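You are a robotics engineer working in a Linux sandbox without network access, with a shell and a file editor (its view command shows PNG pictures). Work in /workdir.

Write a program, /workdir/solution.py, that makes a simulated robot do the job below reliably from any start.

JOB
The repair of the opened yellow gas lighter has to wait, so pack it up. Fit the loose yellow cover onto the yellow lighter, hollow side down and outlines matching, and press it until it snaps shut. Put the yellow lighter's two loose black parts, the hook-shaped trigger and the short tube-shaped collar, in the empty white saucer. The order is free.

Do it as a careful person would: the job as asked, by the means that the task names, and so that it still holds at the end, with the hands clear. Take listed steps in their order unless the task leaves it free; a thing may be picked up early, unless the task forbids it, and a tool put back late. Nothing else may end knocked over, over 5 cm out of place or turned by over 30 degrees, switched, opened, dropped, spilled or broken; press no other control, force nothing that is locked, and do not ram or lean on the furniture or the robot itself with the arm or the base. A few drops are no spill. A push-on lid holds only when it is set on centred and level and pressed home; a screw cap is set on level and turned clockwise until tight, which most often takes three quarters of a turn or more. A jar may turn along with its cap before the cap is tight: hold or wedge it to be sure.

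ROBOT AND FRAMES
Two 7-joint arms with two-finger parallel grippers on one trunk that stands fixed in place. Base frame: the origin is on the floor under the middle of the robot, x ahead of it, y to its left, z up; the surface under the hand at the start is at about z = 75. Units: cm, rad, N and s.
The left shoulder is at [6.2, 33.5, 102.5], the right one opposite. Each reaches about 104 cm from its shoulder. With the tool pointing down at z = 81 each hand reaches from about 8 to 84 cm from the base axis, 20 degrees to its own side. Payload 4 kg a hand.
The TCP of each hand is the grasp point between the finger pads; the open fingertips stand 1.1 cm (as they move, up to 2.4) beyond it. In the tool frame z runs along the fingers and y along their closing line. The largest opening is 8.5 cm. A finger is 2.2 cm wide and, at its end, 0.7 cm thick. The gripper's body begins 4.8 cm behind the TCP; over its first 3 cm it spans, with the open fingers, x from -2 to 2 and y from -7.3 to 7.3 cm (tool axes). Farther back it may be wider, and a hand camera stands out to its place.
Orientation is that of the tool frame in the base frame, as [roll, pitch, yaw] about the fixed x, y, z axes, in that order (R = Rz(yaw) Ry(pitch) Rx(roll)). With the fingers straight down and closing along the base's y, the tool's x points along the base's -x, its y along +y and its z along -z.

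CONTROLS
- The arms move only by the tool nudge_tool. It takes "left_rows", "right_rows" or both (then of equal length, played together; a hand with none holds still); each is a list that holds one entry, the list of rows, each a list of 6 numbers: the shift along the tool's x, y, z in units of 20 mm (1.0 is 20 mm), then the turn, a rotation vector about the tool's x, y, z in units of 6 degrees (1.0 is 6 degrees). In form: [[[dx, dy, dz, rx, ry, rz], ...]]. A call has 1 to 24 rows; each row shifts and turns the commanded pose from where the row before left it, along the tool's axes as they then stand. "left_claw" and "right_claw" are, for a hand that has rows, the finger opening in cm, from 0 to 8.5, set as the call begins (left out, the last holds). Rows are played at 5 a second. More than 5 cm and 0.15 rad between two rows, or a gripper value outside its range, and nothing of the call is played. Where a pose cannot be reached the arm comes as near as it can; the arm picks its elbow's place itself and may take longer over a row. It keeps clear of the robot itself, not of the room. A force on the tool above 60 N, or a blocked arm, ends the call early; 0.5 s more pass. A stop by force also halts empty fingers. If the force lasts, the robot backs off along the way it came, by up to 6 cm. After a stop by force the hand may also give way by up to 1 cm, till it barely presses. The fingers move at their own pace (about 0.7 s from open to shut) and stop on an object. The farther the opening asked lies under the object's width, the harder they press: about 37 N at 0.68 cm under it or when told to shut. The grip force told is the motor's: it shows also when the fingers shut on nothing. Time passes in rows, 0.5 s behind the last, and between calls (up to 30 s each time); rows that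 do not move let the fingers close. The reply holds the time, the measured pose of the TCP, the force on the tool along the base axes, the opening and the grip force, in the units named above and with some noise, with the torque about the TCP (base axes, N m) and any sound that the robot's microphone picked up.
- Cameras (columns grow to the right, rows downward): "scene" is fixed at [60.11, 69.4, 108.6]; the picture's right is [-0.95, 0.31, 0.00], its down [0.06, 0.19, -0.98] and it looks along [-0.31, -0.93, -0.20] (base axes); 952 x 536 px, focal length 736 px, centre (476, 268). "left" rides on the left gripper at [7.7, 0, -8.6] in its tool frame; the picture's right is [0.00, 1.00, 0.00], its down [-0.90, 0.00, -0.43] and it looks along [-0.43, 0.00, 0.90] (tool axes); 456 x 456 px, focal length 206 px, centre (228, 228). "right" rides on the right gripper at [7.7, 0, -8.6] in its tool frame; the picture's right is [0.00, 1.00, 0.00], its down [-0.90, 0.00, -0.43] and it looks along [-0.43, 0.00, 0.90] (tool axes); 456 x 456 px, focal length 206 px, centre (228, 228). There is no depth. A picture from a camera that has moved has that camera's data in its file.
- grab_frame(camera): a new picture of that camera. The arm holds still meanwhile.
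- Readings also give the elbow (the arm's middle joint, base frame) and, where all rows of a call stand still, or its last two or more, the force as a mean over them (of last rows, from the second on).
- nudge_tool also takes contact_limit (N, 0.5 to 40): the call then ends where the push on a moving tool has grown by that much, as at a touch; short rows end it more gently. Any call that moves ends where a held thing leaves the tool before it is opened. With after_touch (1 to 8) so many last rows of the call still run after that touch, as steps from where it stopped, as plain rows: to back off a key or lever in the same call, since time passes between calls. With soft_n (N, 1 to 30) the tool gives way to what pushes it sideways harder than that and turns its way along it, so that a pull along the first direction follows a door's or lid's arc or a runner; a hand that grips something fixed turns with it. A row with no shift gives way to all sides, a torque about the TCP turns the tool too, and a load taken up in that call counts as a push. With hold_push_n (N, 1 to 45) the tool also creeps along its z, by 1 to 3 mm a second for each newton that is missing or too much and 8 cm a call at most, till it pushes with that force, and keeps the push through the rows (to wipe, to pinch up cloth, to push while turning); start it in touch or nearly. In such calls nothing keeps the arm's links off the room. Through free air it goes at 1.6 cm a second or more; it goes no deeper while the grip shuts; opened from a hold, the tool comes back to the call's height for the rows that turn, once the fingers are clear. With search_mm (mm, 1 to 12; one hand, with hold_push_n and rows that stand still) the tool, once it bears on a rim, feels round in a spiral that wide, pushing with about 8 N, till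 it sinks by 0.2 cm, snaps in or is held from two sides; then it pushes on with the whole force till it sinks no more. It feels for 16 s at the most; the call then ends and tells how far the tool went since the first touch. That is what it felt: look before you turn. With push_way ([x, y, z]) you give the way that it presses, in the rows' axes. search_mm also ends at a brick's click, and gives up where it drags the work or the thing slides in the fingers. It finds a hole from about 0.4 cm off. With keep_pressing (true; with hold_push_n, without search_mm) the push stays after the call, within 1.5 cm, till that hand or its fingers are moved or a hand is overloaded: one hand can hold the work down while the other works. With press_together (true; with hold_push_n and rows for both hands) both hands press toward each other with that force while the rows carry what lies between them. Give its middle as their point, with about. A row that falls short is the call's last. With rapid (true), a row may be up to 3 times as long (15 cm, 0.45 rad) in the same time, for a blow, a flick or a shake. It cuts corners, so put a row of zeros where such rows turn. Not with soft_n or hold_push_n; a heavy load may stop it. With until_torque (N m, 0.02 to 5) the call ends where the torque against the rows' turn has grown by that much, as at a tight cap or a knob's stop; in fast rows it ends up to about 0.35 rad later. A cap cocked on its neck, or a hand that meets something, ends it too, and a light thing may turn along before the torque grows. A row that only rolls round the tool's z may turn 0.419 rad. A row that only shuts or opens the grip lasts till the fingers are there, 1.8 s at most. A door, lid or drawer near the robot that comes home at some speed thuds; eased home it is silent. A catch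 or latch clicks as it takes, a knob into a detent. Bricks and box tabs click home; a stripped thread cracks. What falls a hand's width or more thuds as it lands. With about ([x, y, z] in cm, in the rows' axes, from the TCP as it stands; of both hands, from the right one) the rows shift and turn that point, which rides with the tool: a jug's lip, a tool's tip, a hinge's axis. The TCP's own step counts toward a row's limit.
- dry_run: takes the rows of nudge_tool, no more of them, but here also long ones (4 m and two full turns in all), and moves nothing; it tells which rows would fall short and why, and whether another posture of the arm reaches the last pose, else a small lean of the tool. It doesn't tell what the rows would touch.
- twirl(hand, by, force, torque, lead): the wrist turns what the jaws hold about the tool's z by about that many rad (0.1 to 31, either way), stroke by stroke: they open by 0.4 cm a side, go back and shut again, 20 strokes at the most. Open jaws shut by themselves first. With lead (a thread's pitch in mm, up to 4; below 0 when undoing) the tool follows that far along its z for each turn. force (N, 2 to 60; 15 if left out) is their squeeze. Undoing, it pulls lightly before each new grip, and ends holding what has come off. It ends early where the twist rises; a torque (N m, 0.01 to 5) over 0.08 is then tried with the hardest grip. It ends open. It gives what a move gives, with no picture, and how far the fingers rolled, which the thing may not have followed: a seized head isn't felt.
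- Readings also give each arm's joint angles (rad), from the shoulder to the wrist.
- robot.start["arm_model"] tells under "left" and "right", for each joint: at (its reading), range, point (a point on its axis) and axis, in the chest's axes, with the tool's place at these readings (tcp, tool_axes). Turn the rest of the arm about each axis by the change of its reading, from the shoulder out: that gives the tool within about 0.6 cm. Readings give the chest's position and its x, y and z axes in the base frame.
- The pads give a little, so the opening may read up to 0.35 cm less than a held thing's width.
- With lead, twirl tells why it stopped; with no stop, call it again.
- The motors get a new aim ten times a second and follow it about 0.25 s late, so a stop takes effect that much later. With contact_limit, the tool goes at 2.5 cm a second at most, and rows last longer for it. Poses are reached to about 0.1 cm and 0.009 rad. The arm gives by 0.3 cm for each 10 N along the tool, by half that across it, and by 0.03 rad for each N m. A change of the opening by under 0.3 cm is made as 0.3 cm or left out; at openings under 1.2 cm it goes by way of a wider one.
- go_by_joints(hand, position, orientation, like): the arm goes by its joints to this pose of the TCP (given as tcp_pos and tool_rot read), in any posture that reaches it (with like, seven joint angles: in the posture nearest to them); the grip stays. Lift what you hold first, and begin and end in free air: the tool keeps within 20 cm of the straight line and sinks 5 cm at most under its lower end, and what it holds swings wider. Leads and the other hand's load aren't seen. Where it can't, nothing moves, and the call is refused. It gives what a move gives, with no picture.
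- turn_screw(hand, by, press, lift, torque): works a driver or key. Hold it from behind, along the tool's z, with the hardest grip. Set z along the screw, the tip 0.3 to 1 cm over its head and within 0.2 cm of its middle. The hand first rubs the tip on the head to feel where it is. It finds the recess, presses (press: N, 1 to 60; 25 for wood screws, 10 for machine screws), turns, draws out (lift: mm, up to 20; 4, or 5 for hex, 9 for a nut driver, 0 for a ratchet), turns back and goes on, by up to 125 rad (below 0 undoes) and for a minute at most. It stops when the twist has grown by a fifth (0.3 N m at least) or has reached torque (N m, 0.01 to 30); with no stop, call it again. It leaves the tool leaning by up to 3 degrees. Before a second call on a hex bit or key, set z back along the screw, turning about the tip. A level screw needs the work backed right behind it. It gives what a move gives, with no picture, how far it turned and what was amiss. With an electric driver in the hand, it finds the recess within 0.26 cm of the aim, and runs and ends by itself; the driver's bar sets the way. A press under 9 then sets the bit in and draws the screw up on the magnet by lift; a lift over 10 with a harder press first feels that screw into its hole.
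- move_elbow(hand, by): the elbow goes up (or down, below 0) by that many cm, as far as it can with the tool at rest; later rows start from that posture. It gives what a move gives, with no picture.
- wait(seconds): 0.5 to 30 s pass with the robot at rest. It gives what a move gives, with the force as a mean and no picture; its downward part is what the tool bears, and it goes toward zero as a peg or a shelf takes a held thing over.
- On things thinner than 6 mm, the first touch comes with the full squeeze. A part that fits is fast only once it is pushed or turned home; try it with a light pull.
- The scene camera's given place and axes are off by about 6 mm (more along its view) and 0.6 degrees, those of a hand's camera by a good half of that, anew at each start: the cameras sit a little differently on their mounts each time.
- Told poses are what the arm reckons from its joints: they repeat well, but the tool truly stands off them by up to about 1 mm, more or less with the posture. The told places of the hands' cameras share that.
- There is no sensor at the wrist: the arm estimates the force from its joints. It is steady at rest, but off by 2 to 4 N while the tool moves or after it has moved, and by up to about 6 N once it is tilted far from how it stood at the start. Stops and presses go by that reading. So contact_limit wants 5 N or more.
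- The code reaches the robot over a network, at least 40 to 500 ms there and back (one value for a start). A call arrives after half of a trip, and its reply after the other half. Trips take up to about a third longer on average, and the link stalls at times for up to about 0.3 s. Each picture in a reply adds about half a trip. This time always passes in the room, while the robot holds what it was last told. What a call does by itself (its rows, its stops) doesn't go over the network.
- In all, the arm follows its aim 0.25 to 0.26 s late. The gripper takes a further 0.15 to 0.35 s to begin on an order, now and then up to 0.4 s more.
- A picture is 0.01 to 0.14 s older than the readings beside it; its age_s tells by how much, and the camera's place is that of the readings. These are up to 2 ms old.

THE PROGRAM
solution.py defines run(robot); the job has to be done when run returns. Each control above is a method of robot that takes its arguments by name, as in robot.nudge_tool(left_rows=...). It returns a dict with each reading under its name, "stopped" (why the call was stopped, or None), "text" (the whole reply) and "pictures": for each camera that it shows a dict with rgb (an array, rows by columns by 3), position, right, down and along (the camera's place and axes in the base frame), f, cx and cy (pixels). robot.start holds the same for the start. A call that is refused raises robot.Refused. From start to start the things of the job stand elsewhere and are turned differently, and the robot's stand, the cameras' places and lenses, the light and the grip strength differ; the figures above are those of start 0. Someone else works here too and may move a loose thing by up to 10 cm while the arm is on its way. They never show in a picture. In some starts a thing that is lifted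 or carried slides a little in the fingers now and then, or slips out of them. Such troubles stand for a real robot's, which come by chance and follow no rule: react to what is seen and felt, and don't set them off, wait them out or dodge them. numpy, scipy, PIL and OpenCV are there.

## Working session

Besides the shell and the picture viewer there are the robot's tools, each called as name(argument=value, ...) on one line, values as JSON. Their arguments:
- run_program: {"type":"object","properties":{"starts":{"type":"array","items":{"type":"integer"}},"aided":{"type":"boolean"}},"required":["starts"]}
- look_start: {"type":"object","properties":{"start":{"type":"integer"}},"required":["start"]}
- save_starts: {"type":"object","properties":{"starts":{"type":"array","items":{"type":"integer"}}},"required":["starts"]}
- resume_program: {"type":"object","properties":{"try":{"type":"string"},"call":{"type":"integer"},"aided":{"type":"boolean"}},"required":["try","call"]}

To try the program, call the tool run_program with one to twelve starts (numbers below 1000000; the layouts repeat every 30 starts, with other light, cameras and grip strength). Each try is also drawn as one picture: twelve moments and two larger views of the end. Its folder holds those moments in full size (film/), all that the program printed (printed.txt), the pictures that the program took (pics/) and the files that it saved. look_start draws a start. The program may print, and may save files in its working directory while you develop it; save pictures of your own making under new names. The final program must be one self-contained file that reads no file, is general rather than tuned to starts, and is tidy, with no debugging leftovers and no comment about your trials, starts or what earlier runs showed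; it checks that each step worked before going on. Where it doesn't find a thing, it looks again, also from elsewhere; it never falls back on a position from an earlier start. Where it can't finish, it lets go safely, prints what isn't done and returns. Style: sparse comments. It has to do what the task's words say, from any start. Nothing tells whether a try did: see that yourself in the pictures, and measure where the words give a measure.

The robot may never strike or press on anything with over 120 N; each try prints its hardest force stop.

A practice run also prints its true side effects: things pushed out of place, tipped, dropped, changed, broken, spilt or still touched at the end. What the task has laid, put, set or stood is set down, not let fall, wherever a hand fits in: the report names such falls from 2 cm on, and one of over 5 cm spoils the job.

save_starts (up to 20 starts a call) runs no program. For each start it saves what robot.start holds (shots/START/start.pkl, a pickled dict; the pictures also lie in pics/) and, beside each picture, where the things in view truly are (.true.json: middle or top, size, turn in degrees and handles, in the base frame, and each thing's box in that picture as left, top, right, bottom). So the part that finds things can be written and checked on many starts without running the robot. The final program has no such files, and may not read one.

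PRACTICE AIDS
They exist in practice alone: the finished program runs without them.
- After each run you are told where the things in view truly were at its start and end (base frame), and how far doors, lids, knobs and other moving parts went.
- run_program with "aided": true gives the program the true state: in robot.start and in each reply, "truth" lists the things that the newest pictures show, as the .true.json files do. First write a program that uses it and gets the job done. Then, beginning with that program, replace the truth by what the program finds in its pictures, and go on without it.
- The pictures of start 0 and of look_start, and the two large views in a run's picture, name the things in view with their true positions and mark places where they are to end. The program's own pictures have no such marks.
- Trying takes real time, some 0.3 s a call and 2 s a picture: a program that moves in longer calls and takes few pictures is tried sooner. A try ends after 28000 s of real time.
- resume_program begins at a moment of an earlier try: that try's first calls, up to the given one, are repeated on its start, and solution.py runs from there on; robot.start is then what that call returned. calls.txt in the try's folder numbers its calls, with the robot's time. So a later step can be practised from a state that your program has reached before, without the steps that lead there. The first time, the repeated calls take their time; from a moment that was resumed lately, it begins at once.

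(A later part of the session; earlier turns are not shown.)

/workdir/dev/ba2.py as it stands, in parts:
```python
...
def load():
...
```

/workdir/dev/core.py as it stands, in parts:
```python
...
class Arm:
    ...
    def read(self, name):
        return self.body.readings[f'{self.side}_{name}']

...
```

run_program(starts=[100,101,102,103,104,105,106,107,108,109,110,111])

```text
start 100: the program ran to its end; ended at 186 s after 102 calls; force stops 0; side effects: none; picture: runs/022_start100/film.png
truly, at the start (base frame, cm): gas lighter middle [38.1, 15.5, 75.7], turned 0.0 degrees; lighter trigger middle [38.6, 1.0, 75.4], turned -133.0 degrees; parts saucer middle [37.1, -29.2, 76.0], turned 34.0 degrees; lighter collar middle [69.0, 3.4, 75.9], turned -174.0 degrees; lighter cover middle [37.5, 28.7, 75.5], turned -90.0 degrees; ignition wire middle [35.5, 15.8, 76.1]; small screwdriver middle [62.5, 4.3, 75.8], turned 51.0 degrees; can cap middle [75.0, -38.0, 91.1], turned 110.0 degrees; gas hose middle [34.8, 15.5, 75.6]; lace mat middle [65.0, 15.0, 75.0], its own corners [[52.6, 32.3, 75.0], [52.6, -2.4, 75.0], [77.4, -2.4, 75.0], [77.4, 32.3, 75.0]], 100% lying open; yellow lighter gas lever middle [31.6, 15.1, 76.1], slid to -0.0 (shut 0.0, open 0.4); tape roll middle [62.2, 39.5, 76.3], turned -70.0 degrees; yellow lighter flame lever middle [30.7, 13.8, 75.9], turned to 0.0 degrees (shut -14.0, open 14.0); butane can middle [75.0, -38.0, 82.8], turned 110.0 degrees; candle snuffer middle [53.6, -46.7, 76.6], turned -78.0 degrees; spare slide catch middle [76.0, 17.4, 75.3], turned 16.0 degrees
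truly, at the end (base frame, cm): gas lighter middle [38.0, 15.4, 75.7], turned 0.0 degrees; lighter trigger middle [37.1, -30.9, 76.0], turned -90.0 degrees; parts saucer middle [37.1, -29.3, 76.0], turned 34.0 degrees; lighter collar middle [36.7, -27.5, 76.4], turned -171.0 degrees; candle snuffer middle [53.6, -46.7, 76.6], turned -78.0 degrees; pliers middle [54.8, 61.2, 75.8], turned -22.0 degrees; tape roll middle [62.2, 39.5, 76.3], turned -70.0 degrees; lighter cover middle [32.4, 15.4, 76.4], turned 0.0 degrees
truly, parts that move: yellow lighter gas lever slides from 0 (shut) to 4 (open) mm: -0 at the start, -0 to -0 on the way, -0 at the end; yellow lighter flame lever turns from -14 (shut) to 14 (open) degrees: 0 at the start, 0 to 0 on the way, 0 at the end; tweezer arm turns from 0 (shut) to 4 (open) degrees: -0 at the start, -0 to -0 on the way, -0 at the end; yellow lighter igniter button slides from 0 (shut) to 4 (open) mm: -0 at the start, -0 to -0 on the way, -0 at the end

start 101: the program ran to its end; ended at 180 s after 102 calls; force stops 0; side effects: none; picture: runs/022_start101/film.png
truly, at the start (base frame, cm): gas lighter middle [43.1, 10.5, 75.7], turned 0.0 degrees; lighter trigger middle [36.3, -3.8, 75.4], turned -167.0 degrees; parts saucer middle [42.0, -27.3, 76.0], turned 22.0 degrees; lighter collar middle [74.0, -1.6, 75.9], turned -174.0 degrees; lighter cover middle [42.5, 23.7, 75.5], turned -90.0 degrees; ignition wire middle [40.5, 10.8, 76.1]; gas hose middle [39.8, 10.5, 75.6]; yellow lighter igniter button middle [37.7, 11.1, 75.9], slid to -0.0 (shut 0.0, open 0.4); yellow lighter gas lever middle [36.6, 10.1, 76.1], slid to -0.0 (shut 0.0, open 0.4); yellow lighter flame lever middle [35.7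, 8.8, 75.9], turned to 0.0 degrees (shut -14.0, open 14.0); tape roll middle [67.2, 34.5, 76.3], turned -70.0 degrees; lace mat middle [70.0, 10.0, 75.0], its own corners [[57.6, 27.3, 75.0], [57.6, -7.4, 75.0], [82.4, -7.4, 75.0], [82.4, 27.3, 75.0]], 100% lying open; small screwdriver middle [67.5, -0.7, 75.8], turned 51.0 degrees; can cap middle [80.0, -43.0, 91.1], turned 110.0 degrees; tweezers middle [60.5, 47.6, 75.4], turned -8.0 degrees; tweezer arm middle [60.0, 48.1, 75.4], turned to -0.0 degrees (shut 0.0, open 4.0)
truly, at the end (base frame, cm): gas lighter middle [43.1, 10.5, 75.7], turned 0.0 degrees; lighter trigger middle [41.8, -29.0, 76.0], turned 88.0 degrees; parts saucer middle [42.0, -27.4, 76.0], turned 22.0 degrees; lighter collar middle [41.1, -25.6, 76.4], turned -168.0 degrees; tweezers middle [60.5, 47.6, 75.4], turned -8.0 degrees; candle snuffer middle [58.6, -51.7, 76.6], turned -78.0 degrees; pliers middle [59.8, 56.2, 75.8], turned -22.0 degrees; tweezer arm middle [60.0, 48.1, 75.4], turned to -0.0 degrees (shut 0.0, open 4.0)
truly, parts that move: yellow lighter igniter button slides from 0 (shut) to 4 (open) mm: -0 at the start, -0 to -0 on the way, -0 at the end; yellow lighter gas lever slides from 0 (shut) to 4 (open) mm: -0 at the start, -0 to -0 on the way, -0 at the end; yellow lighter flame lever turns from -14 (shut) to 14 (open) degrees: 0 at the start, 0 to 0 on the way, 0 at the end; tweezer arm turns from 0 (shut) to 4 (open) degrees: -0 at the start, -0 to -0 on the way, -0 at the end

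start 102: the program ran to its end; ended at 204 s after 102 calls; force stops 0; side effects: none; picture: runs/022_start102/film.png
truly, at the start (base frame, cm): gas lighter middle [43.1, 5.5, 75.7], turned 0.0 degrees; lighter trigger middle [47.5, -2.1, 75.4], turned -102.0 degrees; parts saucer middle [50.2, -28.3, 76.0], turned 4.0 degrees; lighter collar middle [74.0, -6.6, 75.9], turned -174.0 degrees; lighter cover middle [42.5, 18.7, 75.5], turned -90.0 degrees; ignition wire middle [40.5, 5.8, 76.1]; tape roll middle [67.2, 29.5, 76.3], turned -70.0 degrees; gas hose middle [39.8, 5.5, 75.6]; yellow lighter gas lever middle [36.6, 5.1, 76.1], slid to -0.0 (shut 0.0, open 0.4); yellow lighter flame lever middle [35.7, 3.8, 75.9], turned to 0.0 degrees (shut -14.0, open 14.0); tweezers middle [60.5, 42.6, 75.4], turned -8.0 degrees; tweezer arm middle [60.0, 43.1, 75.4], turned to -0.0 degrees (shut 0.0, open 4.0); nozzle insulator middle [63.7, -0.5, 75.4], turned -62.0 degrees; lace mat middle [70.0, 5.0, 75.0], its own corners [[57.6, 22.3, 75.0], [57.6, -12.4, 75.0], [82.4, -12.4, 75.0], [82.4, 22.3, 75.0]], 100% lying open; tape strip middle [71.1, 39.0, 75.3], turned -82.0 degrees; small screwdriver middle [67.5, -5.7, 75.8], turned 51.0 degrees
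truly, at the end (base frame, cm): gas lighter middle [43.1, 5.3, 75.7], turned 0.0 degrees; lighter trigger middle [50.3, -30.3, 76.0], turned -97.0 degrees; parts saucer middle [50.1, -28.6, 76.0], turned 4.0 degrees; lighter collar middle [50.0, -27.5, 76.4], turned -173.0 degrees; pliers middle [59.8, 51.2, 75.8], turned -22.0 degrees; tweezers middle [60.5, 42.6, 75.4], turned -8.0 degrees; candle snuffer middle [58.6, -56.7, 76.6], turned -78.0 degrees; tweezer arm middle [60.0, 43.1, 75.4], turned to -0.0 degrees (shut 0.0, open 4.0)
truly, parts that move: yellow lighter gas lever slides from 0 (shut) to 4 (open) mm: -0 at the start, -0 to -0 on the way, -0 at the end; yellow lighter flame lever turns from -14 (shut) to 14 (open) degrees: 0 at the start, 0 to 0 on the way, 0 at the end; tweezer arm turns from 0 (shut) to 4 (open) degrees: -0 at the start, -0 to -0 on the way, -0 at the end; yellow lighter igniter button slides from 0 (shut) to 4 (open) mm: -0 at the start, -0 to -0 on the way, -0 at the end

start 103: the program ran to its end; ended at 229 s after 117 calls; force stops 0; side effects: none; picture: runs/022_start103/film.png
truly, at the start (base frame, cm): gas lighter middle [43.1, 10.5, 75.7], turned 0.0 degrees; lighter trigger middle [31.0, -8.3, 75.4], turned -151.0 degrees; parts saucer middle [42.8, -25.7, 76.0], turned -51.0 degrees; lighter collar middle [74.0, -1.6, 75.9], turned -174.0 degrees; lighter cover middle [42.5, 23.7, 75.5], turned -90.0 degrees; ignition wire middle [40.5, 10.8, 76.1]; gas hose middle [39.8, 10.5, 75.6]; yellow lighter igniter button middle [37.7, 11.1, 75.9], slid to -0.0 (shut 0.0, open 0.4); yellow lighter gas lever middle [36.6, 10.1, 76.1], slid to -0.0 (shut 0.0, open 0.4); yellow lighter flame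 lever middle [35.7, 8.8, 75.9], turned to 0.0 degrees (shut -14.0, open 14.0); tape roll middle [67.2, 34.5, 76.3], turned -70.0 degrees; lace mat middle [70.0, 10.0, 75.0], its own corners [[57.6, 27.3, 75.0], [57.6, -7.4, 75.0], [82.4, -7.4, 75.0], [82.4, 27.3, 75.0]], 100% lying open; small screwdriver middle [67.5, -0.7, 75.8], turned 51.0 degrees; can cap middle [80.0, -43.0, 91.1], turned 110.0 degrees; tweezers middle [60.5, 47.6, 75.4], turned -8.0 degrees; tweezer arm middle [60.0, 48.1, 75.4], turned to -0.0 degrees (shut 0.0, open 4.0)
truly, at the end (base frame, cm): gas lighter middle [43.1, 10.5, 75.7], turned 0.0 degrees; lighter trigger middle [42.6, -26.7, 76.0], turned 91.0 degrees; parts saucer middle [42.8, -25.7, 76.0], turned -51.0 degrees; lighter collar middle [41.9, -23.1, 76.4], turned -166.0 degrees; tweezers middle [60.5, 47.6, 75.4], turned -8.0 degrees; pliers middle [59.8, 56.2, 75.8], turned -22.0 degrees; tweezer arm middle [60.0, 48.1, 75.4], turned to -0.0 degrees (shut 0.0, open 4.0)
truly, parts that move: yellow lighter igniter button slides from 0 (shut) to 4 (open) mm: -0 at the start, -0 to -0 on the way, -0 at the end; yellow lighter gas lever slides from 0 (shut) to 4 (open) mm: -0 at the start, -0 to -0 on the way, -0 at the end; yellow lighter flame lever turns from -14 (shut) to 14 (open) degrees: 0 at the start, 0 to 0 on the way, 0 at the end; tweezer arm turns from 0 (shut) to 4 (open) degrees: -0 at the start, -0 to -0 on the way, -0 at the end

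start 104: the program ran to its end; ended at 179 s after 102 calls; force stops 0; side effects: none; picture: runs/022_start104/film.png
truly, at the start (base frame, cm): gas lighter middle [43.8, -8.5, 75.7], turned 2.0 degrees; lighter trigger middle [44.0, -15.5, 75.4], turned 177.0 degrees; parts saucer middle [37.7, -38.2, 76.0], turned 27.0 degrees; lighter collar middle [74.0, -16.6, 75.9], turned -174.0 degrees; lighter cover middle [42.5, 8.7, 75.5], turned -90.0 degrees; tape roll middle [67.2, 19.5, 76.3], turned -70.0 degrees; ignition wire middle [41.2, -8.3, 76.1]; gas hose middle [40.4, -8.6, 75.6]; nozzle insulator middle [63.7, -10.5, 75.4], turned -62.0 degrees; lace mat middle [70.0, -5.0, 75.0], its own corners [[57.6, 12.3, 75.0], [57.6, -22.4, 75.0], [82.4, -22.4, 75.0], [82.4, 12.3, 75.0]], 100% lying open; yellow lighter igniter button middle [38.4, -8.0, 75.9], slid to -0.0 (shut 0.0, open 0.4); yellow lighter gas lever middle [37.3, -9.1, 76.1], slid to -0.0 (shut 0.0, open 0.4); yellow lighter flame lever middle [36.4, -10.4, 75.9], turned to 0.0 degrees (shut -14.0, open 14.0); tweezers middle [60.5, 32.6, 75.4], turned -8.0 degrees; tweezer arm middle [60.0, 33.1, 75.4], turned to -0.0 degrees (shut 0.0, open 4.0); tape tile middle [73.5, 27.5, 75.1], turned -82.0 degrees
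truly, at the end (base frame, cm): gas lighter middle [43.9, -8.5, 75.7], turned 2.0 degrees; lighter trigger middle [37.1, -39.6, 76.0], turned 72.0 degrees; parts saucer middle [37.7, -38.3, 76.0], turned 27.0 degrees; lighter collar middle [37.9, -36.3, 76.4], turned 171.0 degrees; pliers middle [59.8, 41.2, 75.8], turned -22.0 degrees; tweezers middle [60.5, 32.6, 75.4], turned -8.0 degrees; tweezer arm middle [60.0, 33.1, 75.4], turned to -0.0 degrees (shut 0.0, open 4.0); magnifying glass middle [62.0, 61.0, 75.9], turned -65.0 degrees; candle snuffer middle [58.6, -66.7, 76.6], turned -78.0 degrees
truly, parts that move: yellow lighter igniter button slides from 0 (shut) to 4 (open) mm: -0 at the start, -0 to -0 on the way, -0 at the end; yellow lighter gas lever slides from 0 (shut) to 4 (open) mm: -0 at the start, -0 to -0 on the way, -0 at the end; yellow lighter flame lever turns from -14 (shut) to 14 (open) degrees: 0 at the start, 0 to 0 on the way, 0 at the end; tweezer arm turns from 0 (shut) to 4 (open) degrees: -0 at the start, -0 to -0 on the way, -0 at the end

start 105: the program ran to its end; ended at 234 s after 117 calls; force stops 0; side effects: none; picture: runs/022_start105/film.png
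truly, at the start (base frame, cm): gas lighter middle [43.1, 20.5, 75.7], turned 0.0 degrees; lighter trigger middle [43.9, -9.7, 75.4], turned -12.0 degrees; parts saucer middle [39.2, -25.1, 76.0], turned -110.0 degrees; lighter collar middle [74.0, 8.4, 75.9], turned -174.0 degrees; ignition wire middle [40.5, 20.8, 76.1]; gas hose middle [39.8, 20.5, 75.6]; yellow lighter igniter button middle [37.7, 21.1, 75.9], slid to -0.0 (shut 0.0, open 0.4); yellow lighter gas lever middle [36.6, 20.1, 76.1], slid to -0.0 (shut 0.0, open 0.4); lighter cover middle [42.5, 33.7, 75.5], turned -90.0 degrees; yellow lighter flame lever middle [35.7, 18.8, 75.9], turned to 0.0 degrees (shut -14.0, open 14.0); nozzle insulator middle [63.7, 14.5, 75.4], turned -62.0 degrees; spare screw middle [66.5, 36.4, 75.2], turned -133.0 degrees; lace mat middle [70.0, 20.0, 75.0], its own corners [[57.6, 37.3, 75.0], [57.6, 2.7, 75.0], [82.4, 2.7, 75.0], [82.4, 37.3, 75.0]], 100% lying open; small screwdriver middle [67.5, 9.3, 75.8], turned 51.0 degrees; tape roll middle [67.2, 44.5, 76.3], turned -70.0 degrees; spare slide catch middle [81.0, 22.4, 75.3], turned 16.0 degrees
truly, at the end (base frame, cm): gas lighter middle [43.2, 20.5, 75.7], turned 0.0 degrees; lighter trigger middle [39.6, -27.5, 76.0], turned -91.0 degrees; parts saucer middle [39.2, -25.3, 76.0], turned -110.0 degrees; lighter collar middle [38.8, -24.1, 76.3], turned -167.0 degrees; candle snuffer middle [58.6, -41.6, 76.6], turned -78.0 degrees; lighter cover middle [37.5, 20.5, 76.4], turned 0.0 degrees; ignition wire middle [40.5, 20.8, 76.1]; spray bottle trigger middle [74.7, -55.1, 97.5], turned to -0.0 degrees (shut 0.0, open 20.0); tape roll middle [67.2, 44.5, 76.3], turned -70.0 degrees; sponge middle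 [68.0, -46.0, 76.6]
truly, parts that move: yellow lighter igniter button slides from 0 (shut) to 4 (open) mm: -0 at the start, -0 to -0 on the way, -0 at the end; yellow lighter gas lever slides from 0 (shut) to 4 (open) mm: -0 at the start, -0 to -0 on the way, -0 at the end; yellow lighter flame lever turns from -14 (shut) to 14 (open) degrees: 0 at the start, 0 to 0 on the way, 0 at the end; spray bottle trigger turns from 0 (shut) to 20 (open) degrees: -0 at the start, -0 to -0 on the way, -0 at the end

start 106: the program ran to its end; ended at 194 s after 115 calls; force stops 0; side effects: none; picture: runs/022_start106/film.png
truly, at the start (base frame, cm): gas lighter middle [43.1, -4.5, 75.7], turned 0.0 degrees; lighter trigger middle [31.6, -10.6, 75.4], turned -72.0 degrees; parts saucer middle [38.5, -33.9, 76.0], turned -94.0 degrees; lighter collar middle [74.0, -16.6, 75.9], turned -174.0 degrees; lighter cover middle [42.5, 8.7, 75.5], turned -90.0 degrees; ignition wire middle [40.5, -4.2, 76.1]; gas hose middle [39.8, -4.5, 75.6]; yellow lighter gas lever middle [36.6, -4.9, 76.1], slid to -0.0 (shut 0.0, open 0.4); yellow lighter flame lever middle [35.7, -6.2, 75.9], turned to 0.0 degrees (shut -14.0, open 14.0); small screwdriver middle [67.5, -15.7, 75.8], turned 51.0 degrees; nozzle insulator middle [63.7, -10.5, 75.4], turned -62.0 degrees; tape roll middle [67.2, 19.5, 76.3], turned -70.0 degrees; lace mat middle [70.0, -5.0, 75.0], its own corners [[57.6, 12.3, 75.0], [57.6, -22.4, 75.0], [82.4, -22.4, 75.0], [82.4, 12.3, 75.0]], 100% lying open; can cap middle [80.0, -58.0, 91.1], turned 110.0 degrees; tweezers middle [60.5, 32.6, 75.4], turned -8.0 degrees; tweezer arm middle [60.0, 33.1, 75.4], turned to -0.0 degrees (shut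 0.0, open 4.0)
truly, at the end (base frame, cm): gas lighter middle [43.2, -4.5, 75.7], turned -1.0 degrees; lighter trigger middle [37.4, -36.1, 76.0], turned -103.0 degrees; parts saucer middle [38.4, -34.2, 76.0], turned -94.0 degrees; lighter collar middle [37.8, -32.5, 76.4], turned -178.0 degrees; pliers middle [59.8, 41.2, 75.8], turned -22.0 degrees; tweezers middle [60.5, 32.6, 75.4], turned -8.0 degrees; tweezer arm middle [60.0, 33.1, 75.4], turned to -0.0 degrees (shut 0.0, open 4.0); magnifying glass middle [62.0, 61.0, 75.9], turned -65.0 degrees
truly, parts that move: yellow lighter gas lever slides from 0 (shut) to 4 (open) mm: -0 at the start, -0 to -0 on the way, -0 at the end; yellow lighter flame lever turns from -14 (shut) to 14 (open) degrees: 0 at the start, 0 to 0 on the way, 0 at the end; tweezer arm turns from 0 (shut) to 4 (open) degrees: -0 at the start, -0 to -0 on the way, -0 at the end; yellow lighter igniter button slides from 0 (shut) to 4 (open) mm: -0 at the start, -0 to -0 on the way, -0 at the end

start 107: the program ran to its end; ended at 180 s after 102 calls; force stops 0; side effects: none; picture: runs/022_start107/film.png
truly, at the start (base frame, cm): gas lighter middle [38.1, 15.5, 75.7], turned 0.0 degrees; lighter trigger middle [29.0, 5.4, 75.4], turned 126.0 degrees; parts saucer middle [30.6, -25.5, 76.0], turned 165.0 degrees; lighter collar middle [69.0, 3.4, 75.9], turned -174.0 degrees; small screwdriver middle [62.5, 4.3, 75.8], turned 51.0 degrees; lighter cover middle [37.5, 28.7, 75.5], turned -90.0 degrees; can cap middle [75.0, -38.0, 91.1], turned 110.0 degrees; ignition wire middle [35.5, 15.8, 76.1]; gas hose middle [34.8, 15.5, 75.6]; yellow lighter gas lever middle [31.6, 15.1, 76.1], slid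 to -0.0 (shut 0.0, open 0.4); tape roll middle [62.2, 39.5, 76.3], turned -70.0 degrees; yellow lighter flame lever middle [30.7, 13.8, 75.9], turned to 0.0 degrees (shut -14.0, open 14.0); butane can middle [75.0, -38.0, 82.8], turned 110.0 degrees; lace mat middle [65.0, 15.0, 75.0], its own corners [[52.6, 32.3, 75.0], [52.6, -2.4, 75.0], [77.4, -2.4, 75.0], [77.4, 32.3, 75.0]], 100% lying open; candle snuffer middle [53.6, -46.7, 76.6], turned -78.0 degrees; tweezers middle [55.5, 52.6, 75.4], turned -8.0 degrees
truly, at the end (base frame, cm): gas lighter middle [38.2, 15.5, 75.7], turned 0.0 degrees; lighter trigger middle [31.0, -27.5, 76.0], turned 99.0 degrees; parts saucer middle [30.8, -25.8, 76.0], turned 164.0 degrees; lighter collar middle [30.1, -24.6, 76.4], turned -159.0 degrees; candle snuffer middle [53.6, -46.7, 76.6], turned -78.0 degrees; tweezers middle [55.5, 52.6, 75.4], turned -8.0 degrees; tweezer arm middle [55.0, 53.1, 75.4], turned to -0.0 degrees (shut 0.0, open 4.0); pliers middle [54.8, 61.2, 75.8], turned -22.0 degrees; spray bottle trigger middle [69.7, -60.1, 97.5], turned to -0.0 degrees (shut 0.0, open 20.0); sponge middle [63.0, -51.0, 76.6]; tape roll middle [62.2, 39.5, 76.3], turned -70.0 degrees; lighter cover middle [32.5, 15.5, 76.4], turned 0.0 degrees
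truly, parts that move: yellow lighter gas lever slides from 0 (shut) to 4 (open) mm: -0 at the start, -0 to -0 on the way, -0 at the end; yellow lighter flame lever turns from -14 (shut) to 14 (open) degrees: 0 at the start, 0 to 0 on the way, 0 at the end; spray bottle trigger turns from 0 (shut) to 20 (open) degrees: -0 at the start, -0 to -0 on the way, -0 at the end; tweezer arm turns from 0 (shut) to 4 (open) degrees: -0 at the start, -0 to -0 on the way, -0 at the end; yellow lighter igniter button slides from 0 (shut) to 4 (open) mm: -0 at the start, -0 to -0 on the way, -0 at the end

start 108: the program ran to its end; ended at 197 s after 102 calls; force stops 0; side effects: none; picture: runs/022_start108/film.png
truly, at the start (base frame, cm): gas lighter middle [38.1, 10.5, 75.7], turned 0.0 degrees; lighter trigger middle [41.4, 5.2, 75.4], turned 77.0 degrees; parts saucer middle [30.3, -27.7, 76.0], turned 177.0 degrees; lighter collar middle [69.0, -1.6, 75.9], turned -174.0 degrees; tape roll middle [62.2, 34.5, 76.3], turned -70.0 degrees; tape strip middle [66.6, 40.4, 75.3], turned -82.0 degrees; tape strip middle [66.4, 42.2, 75.3], turned -82.0 degrees; tape strip middle [66.1, 44.0, 75.3], turned -82.0 degrees; tweezers middle [55.5, 47.6, 75.4], turned -8.0 degrees; tweezer arm middle [55.0, 48.1, 75.4], turned to -0.0 degrees (shut 0.0, open 4.0); lighter cover middle [37.5, 23.7, 75.5], turned -90.0 degrees; tape tile middle [68.5, 42.5, 75.1], turned -82.0 degrees; lace mat middle [65.0, 10.0, 75.0], its own corners [[52.6, 27.3, 75.0], [52.6, -7.3, 75.0], [77.4, -7.3, 75.0], [77.4, 27.3, 75.0]], 100% lying open; nozzle insulator middle [58.7, 4.5, 75.4], turned -62.0 degrees; pliers middle [54.8, 56.3, 75.8], turned -22.0 degrees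; ignition wire middle [35.5, 10.8, 76.1]
truly, at the end (base frame, cm): gas lighter middle [38.2, 10.5, 75.7], turned 0.0 degrees; lighter trigger middle [30.0, -29.1, 76.0], turned 94.0 degrees; parts saucer middle [30.3, -27.7, 76.0], turned 176.0 degrees; lighter collar middle [29.6, -25.7, 76.4], turned -163.0 degrees; candle snuffer middle [53.6, -51.6, 76.6], turned -78.0 degrees; tweezers middle [55.5, 47.6, 75.4], turned -8.0 degrees; pliers middle [54.8, 56.3, 75.8], turned -22.0 degrees; tweezer arm middle [55.0, 48.1, 75.4], turned to -0.0 degrees (shut 0.0, open 4.0); tape roll middle [62.2, 34.5, 76.3], turned -70.0 degrees; tape strip middle [66.1, 44.0, 75.3], turned -82.0 degrees; tape strip middle [66.4, 42.2, 75.3], turned -82.0 degrees; tape strip middle [66.6, 40.4, 75.3], turned -82.0 degrees
truly, parts that move: tweezer arm turns from 0 (shut) to 4 (open) degrees: -0 at the start, -0 to -0 on the way, -0 at the end; yellow lighter gas lever slides from 0 (shut) to 4 (open) mm: -0 at the start, -0 to -0 on the way, -0 at the end; yellow lighter flame lever turns from -14 (shut) to 14 (open) degrees: 0 at the start, 0 to 0 on the way, 0 at the end; yellow lighter igniter button slides from 0 (shut) to 4 (open) mm: -0 at the start, -0 to -0 on the way, -0 at the end

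start 109: the program ran to its end; ended at 169 s after 102 calls; force stops 0; side effects: none; picture: runs/022_start109/film.png
truly, at the start (base frame, cm): gas lighter middle [38.1, 10.5, 75.7], turned 0.0 degrees; lighter trigger middle [35.0, -1.6, 75.4], turned 79.0 degrees; parts saucer middle [35.8, -39.1, 76.0], turned 10.0 degrees; lighter collar middle [69.0, -1.6, 75.9], turned -174.0 degrees; lace mat middle [65.0, 10.0, 75.0], its own corners [[52.6, 27.3, 75.0], [52.6, -7.4, 75.0], [77.4, -7.4, 75.0], [77.4, 27.3, 75.0]], 100% lying open; ignition wire middle [35.5, 10.8, 76.1]; gas hose middle [34.8, 10.5, 75.6]; lighter cover middle [37.5, 23.7, 75.5], turned -90.0 degrees; yellow lighter igniter button middle [32.7, 11.1, 75.9], slid to -0.0 (shut 0.0, open 0.4); small screwdriver middle [62.5, -0.7, 75.8], turned 51.0 degrees; yellow lighter gas lever middle [31.6, 10.1, 76.1], slid to -0.0 (shut 0.0, open 0.4); tape roll middle [62.2, 34.5, 76.3], turned -70.0 degrees; yellow lighter flame lever middle [30.7, 8.8, 75.9], turned to 0.0 degrees (shut -14.0, open 14.0); can cap middle [75.0, -43.0, 91.1], turned 110.0 degrees; spare slide catch middle [76.0, 12.4, 75.3], turned 16.0 degrees; butane can middle [75.0, -43.0, 82.8], turned 110.0 degrees
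truly, at the end (base frame, cm): gas lighter middle [38.1, 10.5, 75.7], turned 0.0 degrees; lighter trigger middle [36.0, -40.1, 76.0], turned 69.0 degrees; parts saucer middle [35.9, -38.9, 76.0], turned 11.0 degrees; lighter collar middle [36.7, -36.8, 76.3], turned 170.0 degrees; candle snuffer middle [53.6, -51.7, 76.6], turned -78.0 degrees; tweezers middle [55.5, 47.6, 75.4], turned -8.0 degrees; pliers middle [54.8, 56.2, 75.8], turned -22.0 degrees; tweezer arm middle [55.0, 48.1, 75.4], turned to -0.0 degrees (shut 0.0, open 4.0); sponge middle [63.0, -56.0, 76.6]; tape roll middle [62.2, 34.5, 76.3], turned -70.0 degrees; can cap middle [75.0, -43.0, 91.1], turned 110.0 degrees
truly, parts that move: yellow lighter igniter button slides from 0 (shut) to 4 (open) mm: -0 at the start, -0 to -0 on the way, -0 at the end; yellow lighter gas lever slides from 0 (shut) to 4 (open) mm: -0 at the start, -0 to -0 on the way, -0 at the end; yellow lighter flame lever turns from -14 (shut) to 14 (open) degrees: 0 at the start, 0 to 0 on the way, 0 at the end; tweezer arm turns from 0 (shut) to 4 (open) degrees: -0 at the start, -0 to -0 on the way, -0 at the end

start 110: the program ran to its end; ended at 214 s after 102 calls; force stops 0; side effects: none; picture: runs/022_start110/film.png
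truly, at the start (base frame, cm): gas lighter middle [42.4, 9.3, 75.7], turned -5.0 degrees; lighter trigger middle [47.0, -6.8, 75.4], turned -90.0 degrees; parts saucer middle [45.3, -24.8, 76.0], turned -81.0 degrees; lighter collar middle [74.0, -1.6, 75.9], turned -174.0 degrees; ignition wire middle [39.8, 9.9, 76.1]; lighter cover middle [42.5, 23.7, 75.5], turned -90.0 degrees; yellow lighter igniter button middle [37.0, 10.4, 75.9], slid to -0.0 (shut 0.0, open 0.4); gas hose middle [39.0, 9.6, 75.6]; yellow lighter gas lever middle [35.8, 9.5, 76.1], slid to -0.0 (shut 0.0, open 0.4); yellow lighter flame lever middle [34.8, 8.3, 75.9], turned to 0.0 degrees (shut -14.0, open 14.0); small screwdriver middle [67.5, -0.7, 75.8], turned 51.0 degrees; can cap middle [80.0, -43.0, 91.1], turned 110.0 degrees; nozzle insulator middle [63.7, 4.5, 75.4], turned -62.0 degrees; tape roll middle [67.2, 34.5, 76.3], turned -70.0 degrees; lace mat middle [70.0, 10.0, 75.0], its own corners [[57.6, 27.3, 75.0], [57.6, -7.4, 75.0], [82.4, -7.4, 75.0], [82.4, 27.3, 75.0]], 100% lying open; candle snuffer middle [58.6, -51.7, 76.6], turned -78.0 degrees
truly, at the end (base frame, cm): gas lighter middle [42.4, 9.3, 75.7], turned -4.0 degrees; lighter trigger middle [46.2, -27.2, 76.0], turned -86.0 degrees; parts saucer middle [45.6, -25.3, 76.0], turned -83.0 degrees; lighter collar middle [45.5, -24.2, 76.4], turned -166.0 degrees; candle snuffer middle [58.6, -51.7, 76.6], turned -78.0 degrees; tweezers middle [60.5, 47.6, 75.4], turned -8.0 degrees; tweezer arm middle [60.0, 48.1, 75.4], turned to -0.0 degrees (shut 0.0, open 4.0)
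truly, parts that move: yellow lighter igniter button slides from 0 (shut) to 4 (open) mm: -0 at the start, -0 to -0 on the way, -0 at the end; yellow lighter gas lever slides from 0 (shut) to 4 (open) mm: -0 at the start, -0 to -0 on the way, -0 at the end; yellow lighter flame lever turns from -14 (shut) to 14 (open) degrees: 0 at the start, 0 to 0 on the way, 0 at the end; tweezer arm turns from 0 (shut) to 4 (open) degrees: -0 at the start, -0 to -0 on the way, -0 at the end

start 111: the program ran to its end; ended at 195 s after 107 calls; force stops 0; side effects: none; picture: runs/022_start111/film.png
truly, at the start (base frame, cm): gas lighter middle [42.5, 2.9, 75.7], turned 20.0 degrees; lighter trigger middle [44.5, -8.9, 75.4], turned -30.0 degrees; parts saucer middle [42.4, -41.2, 76.0], turned 51.0 degrees; lighter collar middle [74.0, -6.6, 75.9], turned -174.0 degrees; lighter cover middle [42.5, 18.7, 75.5], turned -90.0 degrees; ignition wire middle [39.9, 2.3, 76.1]; nozzle insulator middle [63.7, -0.5, 75.4], turned -62.0 degrees; gas hose middle [39.3, 1.7, 75.6]; yellow lighter igniter button middle [37.2, 1.6, 75.9], slid to -0.0 (shut 0.0, open 0.4); can cap middle [80.0, -48.0, 91.1], turned 110.0 degrees; lace mat middle [70.0, 5.0, 75.0], its own corners [[57.6, 22.3, 75.0], [57.6, -12.3, 75.0], [82.4, -12.3, 75.0], [82.4, 22.3, 75.0]], 100% lying open; yellow lighter gas lever middle [36.5, 0.3, 76.1], slid to -0.0 (shut 0.0, open 0.4); candle snuffer middle [58.6, -56.6, 76.6], turned -78.0 degrees; yellow lighter flame lever middle [36.0, -1.3, 75.9], turned to 0.0 degrees (shut -14.0, open 14.0); tape roll middle [67.2, 29.5, 76.3], turned -70.0 degrees; small screwdriver middle [67.5, -5.7, 75.8], turned 51.0 degrees
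truly, at the end (base frame, cm): gas lighter middle [42.5, 2.9, 75.7], turned 20.0 degrees; lighter trigger middle [41.5, -43.7, 76.0], turned -113.0 degrees; parts saucer middle [42.3, -41.9, 76.0], turned 52.0 degrees; lighter collar middle [42.2, -40.7, 76.4], turned 173.0 degrees; pliers middle [59.8, 51.3, 75.8], turned -22.0 degrees; tweezers middle [60.5, 42.6, 75.4], turned -8.0 degrees; candle snuffer middle [58.6, -56.6, 76.6], turned -78.0 degrees; tweezer arm middle [60.0, 43.1, 75.4], turned to -0.0 degrees (shut 0.0, open 4.0)
truly, parts that move: yellow lighter igniter button slides from 0 (shut) to 4 (open) mm: -0 at the start, -0 to -0 on the way, -0 at the end; yellow lighter gas lever slides from 0 (shut) to 4 (open) mm: -0 at the start, -0 to -0 on the way, -0 at the end; yellow lighter flame lever turns from -14 (shut) to 14 (open) degrees: 0 at the start, 0 to 0 on the way, 0 at the end; tweezer arm turns from 0 (shut) to 4 (open) degrees: -0 at the start, -0 to -0 on the way, -0 at the end; spray bottle trigger turns from 0 (shut) to 20 (open) degrees: -0 at the start, -0 to -0 on the way, -0 at the end
```

```bash
cd /workdir; ls runs/022_start103 runs/022_start103/pics | head -80; head -c 1500 runs/022_start103/calls.txt; echo; for d in runs/022_start*; do echo $d "printed: $(cat $d/printed.txt | wc -c)" "snap: $(grep -ci snap $d/calls.txt)" "slip: $(grep -c 'left the tool' $d/calls.txt)"; done; ls runs/022_start103/film
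```

```text
runs/022_start103:
calls.txt
film
film.png
pics
printed.txt
solution.py

runs/022_start103/pics:
000_left.json
000_left.png
000_right.json
000_right.png
000_scene.json
000_scene.png
008_left.json
008_left.png
010_left.json
010_left.png
015_right.json
015_right.png
017_right.json
017_right.png
020_right.json
020_right.png
022_right.json
022_right.png
028_left.json
028_left.png
031_left.json
031_left.png
033_left.json
033_left.png
043_left.json
043_left.png
045_left.json
045_left.png
055_left.json
055_left.png
060_right.json
060_right.png
063_right.json
063_right.png
065_right.json
065_right.png
077_right.json
077_right.png
079_right.json
079_right.png
082_right.json
082_right.png
092_right.json
092_right.png
099_right.json
099_right.png
104_left.json
104_left.png
106_left.json
106_left.png
110_right.json
110_right.png
113_right.json
113_right.png
115_right.json
115_right.png
117_right.json
117_right.png
120_right.json
120_right.png
122_right.json
122_right.png
124_right.json
124_right.png
134_right.json
134_right.png
141_right.json
141_right.png
1 0.8 s nudge_tool
2 6.3 s nudge_tool
3 7.3 s nudge_tool
4 12.8 s nudge_tool
5 13.8 s nudge_tool
6 14.0 s grab_frame
7 15.5 s nudge_tool
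8 15.7 s grab_frame
9 16.7 s nudge_tool
10 19.6 s nudge_tool
11 22.4 s nudge_tool
12 22.6 s grab_frame
13 24.0 s nudge_tool
14 24.2 s grab_frame
15 26.0 s nudge_tool
16 26.2 s grab_frame
17 27.6 s nudge_tool
18 27.8 s grab_frame
19 33.5 s nudge_tool
20 37.8 s nudge_tool
21 41.2 s nudge_tool
22 41.5 s grab_frame
23 48.9 s nudge_tool
24 49.1 s grab_frame
25 53.0 s nudge_tool
26 53.2 s grab_frame
27 56.0 s nudge_tool
28 60.3 s nudge_tool
29 62.0 s nudge_tool
30 64.1 s nudge_tool
31 65.6 s nudge_tool
32 68.9 s nudge_tool
33 69.1 s grab_frame
34 72.8 s nudge_tool
35 73.0 s grab_frame
36 74.0 s nudge_tool
37 76.8 s nudge_tool
38 79.9 s nudge_tool
39 82.0 s nudge_tool
40 83.3 s nudge_tool
41 85.0 s nudge_tool
42 85.2 s grab_frame
43 87.8 s nudge_tool
44 91.2 s nudge_tool
45 94.1 s nudge_tool
46 94.3 s grab_frame
47 104.0 s nudge_tool
48 104.2 s grab_frame
49 108.2 s nudge_tool
50 108.4 s grab_frame
51 110.7 s nudge_tool
52 111.5 s nudge_tool
53 115.6 s nudge_tool
54 116.5 s nudge_tool
55 118.8 s nudge_tool
56 120.9 s nudge_tool
57 122.1 s nudge_tool
58 126.4 s nudge_tool
59 126.5 s grab_frame
60 130.8 s nudge_tool
61 131.0 s grab_frame
62 133.7 s nudge_tool
63 133.8 s grab_frame
64 136.1 s nudge_tool
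65 137.1 s nudge_tool
66 141.3 s nudge_tool
67 142.2 s nudge_tool
68 144.5 s nudge_tool
69 146.0 s nudge_tool
70 150.0 s nudge_tool
71 150.2 s grab_fr
runs/022_start100 printed: 0 snap: 0 slip: 0
runs/022_start101 printed: 0 snap: 0 slip: 0
runs/022_start102 printed: 0 snap: 0 slip: 0
runs/022_start103 printed: 0 snap: 0 slip: 0
runs/022_start104 printed: 0 snap: 0 slip: 0
runs/022_start105 printed: 0 snap: 0 slip: 0
runs/022_start106 printed: 0 snap: 0 slip: 0
runs/022_start107 printed: 0 snap: 0 slip: 0
runs/022_start108 printed: 0 snap: 0 slip: 0
runs/022_start109 printed: 0 snap: 0 slip: 0
runs/022_start110 printed: 0 snap: 0 slip: 0
runs/022_start111 printed: 0 snap: 0 slip: 0
00_0s.png
01_20s.png
02_34s.png
03_56s.png
04_74s.png
05_85s.png
06_111s.png
07_126s.png
08_150s.png
09_178s.png
10_198s.png
11_229s.png
```

```bash
cd /workdir; cat > dev/ends.py <<'E'
import sys,glob,json,cv2,numpy as np
ds=sorted(glob.glob(f'/workdir/runs/{sys.argv[1]}_start*'),key=lambda p:int(p.split('start')[-1]))
tiles=[]
for d in ds:
    ps=[p for p in sorted(glob.glob(d+'/pics/*.png')) if not p.split('/')[-1].startswith('000')]
    chk=None
    for p in ps:
        j=json.load(open(p[:-3]+'json'))
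        z=j['position'][2]
        if abs(z-93.6)<0.8 and chk is None: chk=p
    a=cv2.imread(chk) if chk else np.zeros((456,456,3),np.uint8)
    b=cv2.imread(ps[-1])
    a=cv2.resize(a[20:260,90:370],(280,240)); b=cv2.resize(b[30:210,140:320],(240,240))
    t=np.hstack([a,b]); cv2.putText(t,d.split('start')[-1],(4,18),0,0.6,(255,255,255),2); tiles.append(t)
    pr=open(d+'/printed.txt').read().strip()
    if pr: print(d,pr)
while len(tiles)%3: tiles.append(0*tiles[0])
cv2.imwrite('/workdir/dev/v.png',np.vstack([np.hstack(tiles[i:i+3]) for i in range(0,len(tiles),3)]))
E
cat runs/022_start103/pics/043_left.json; python3 dev/ends.py 022
```

```text
{"position": [41.24, 17.12, 88.89], "right": [-0.0075, -1.0, 0.0027], "down": [-0.9025, 0.008, 0.4306], "along": [-0.4306, 0.0008, -0.9026], "f": 206.0, "cx": 228.0, "cy": 228.0, "age_s": 0.05}
```

View /workdir/dev/v.png

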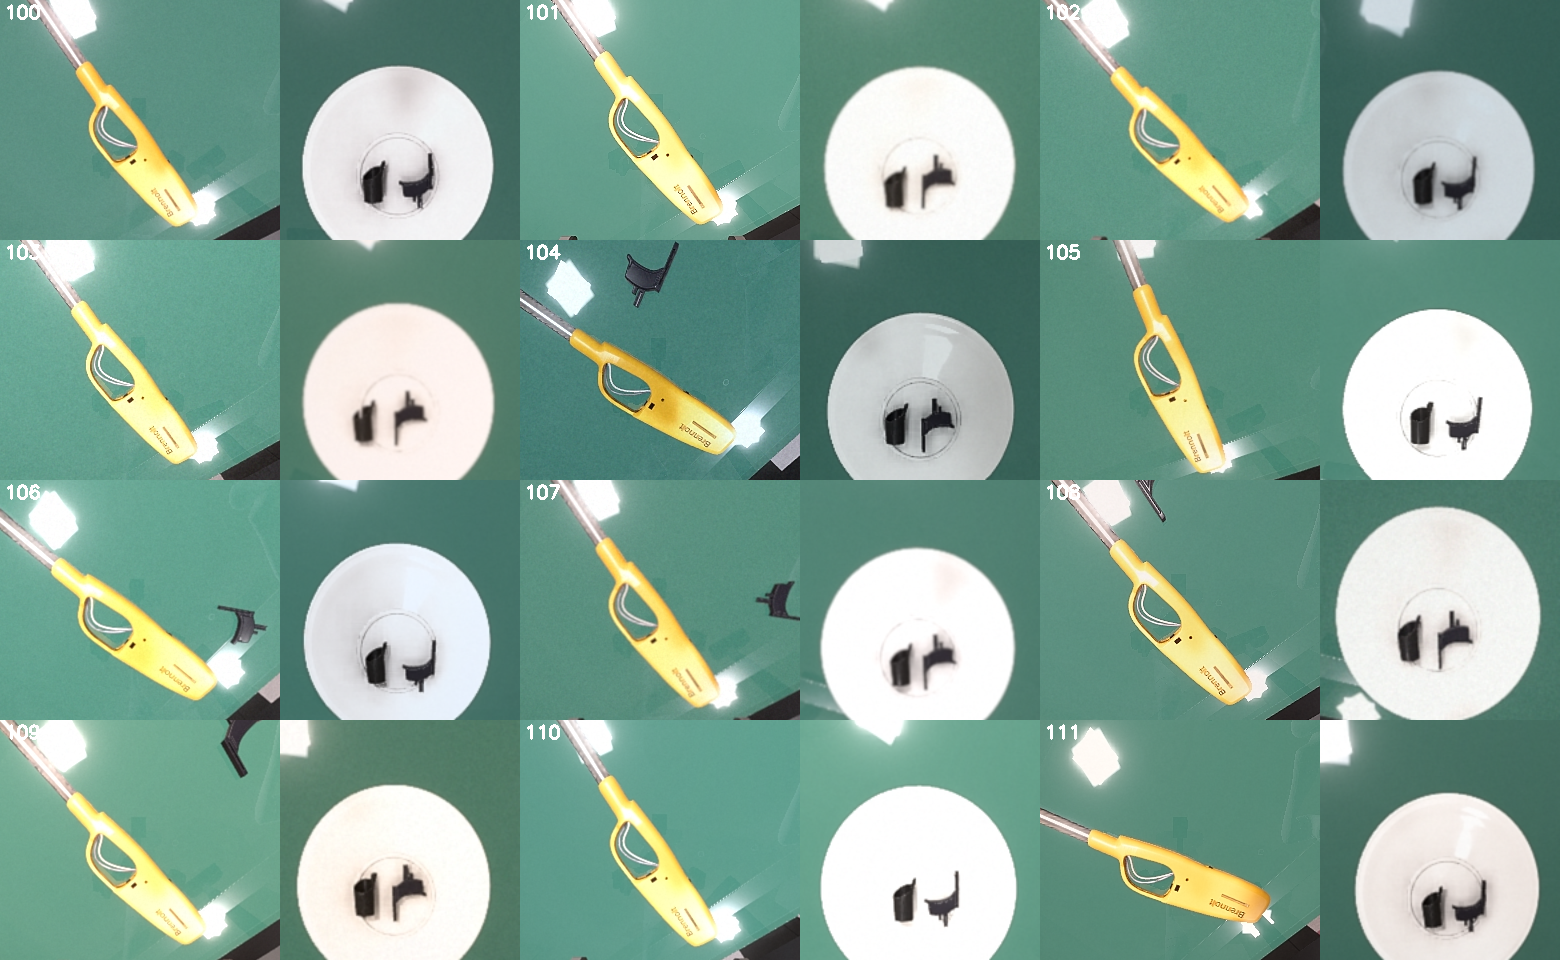

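```bash
cd /workdir; cat > dev/strip.py <<'E'
import sys,glob,json,cv2,numpy as np
rows=[]
for d in sys.argv[1:]:
    ps=[p for p in sorted(glob.glob(f'/workdir/runs/{d}/pics/*.png')) if not p.split('/')[-1].startswith('000')]
    ts=[]
    for p in ps:
        j=json.load(open(p[:-3]+'json'))
        if j['position'][2]>102: continue
        t=cv2.resize(cv2.imread(p)[20:380,48:408],(150,150),interpolation=cv2.INTER_AREA); cv2.putText(t,d.split('start')[1]+':'+p.split('/')[-1][:5],(2,12),0,0.42,(0,0,255),1); ts.append(t)
    while len(ts)%11: ts.append(0*ts[0])
    rows+=[np.hstack(ts[i:i+11]) for i in range(0,len(ts),11)]
cv2.imwrite('/workdir/dev/v.png',np.vstack(rows))
E
python3 dev/strip.py 022_start103 022_start105 022_start106 022_start111
```

```text
(no output)
```

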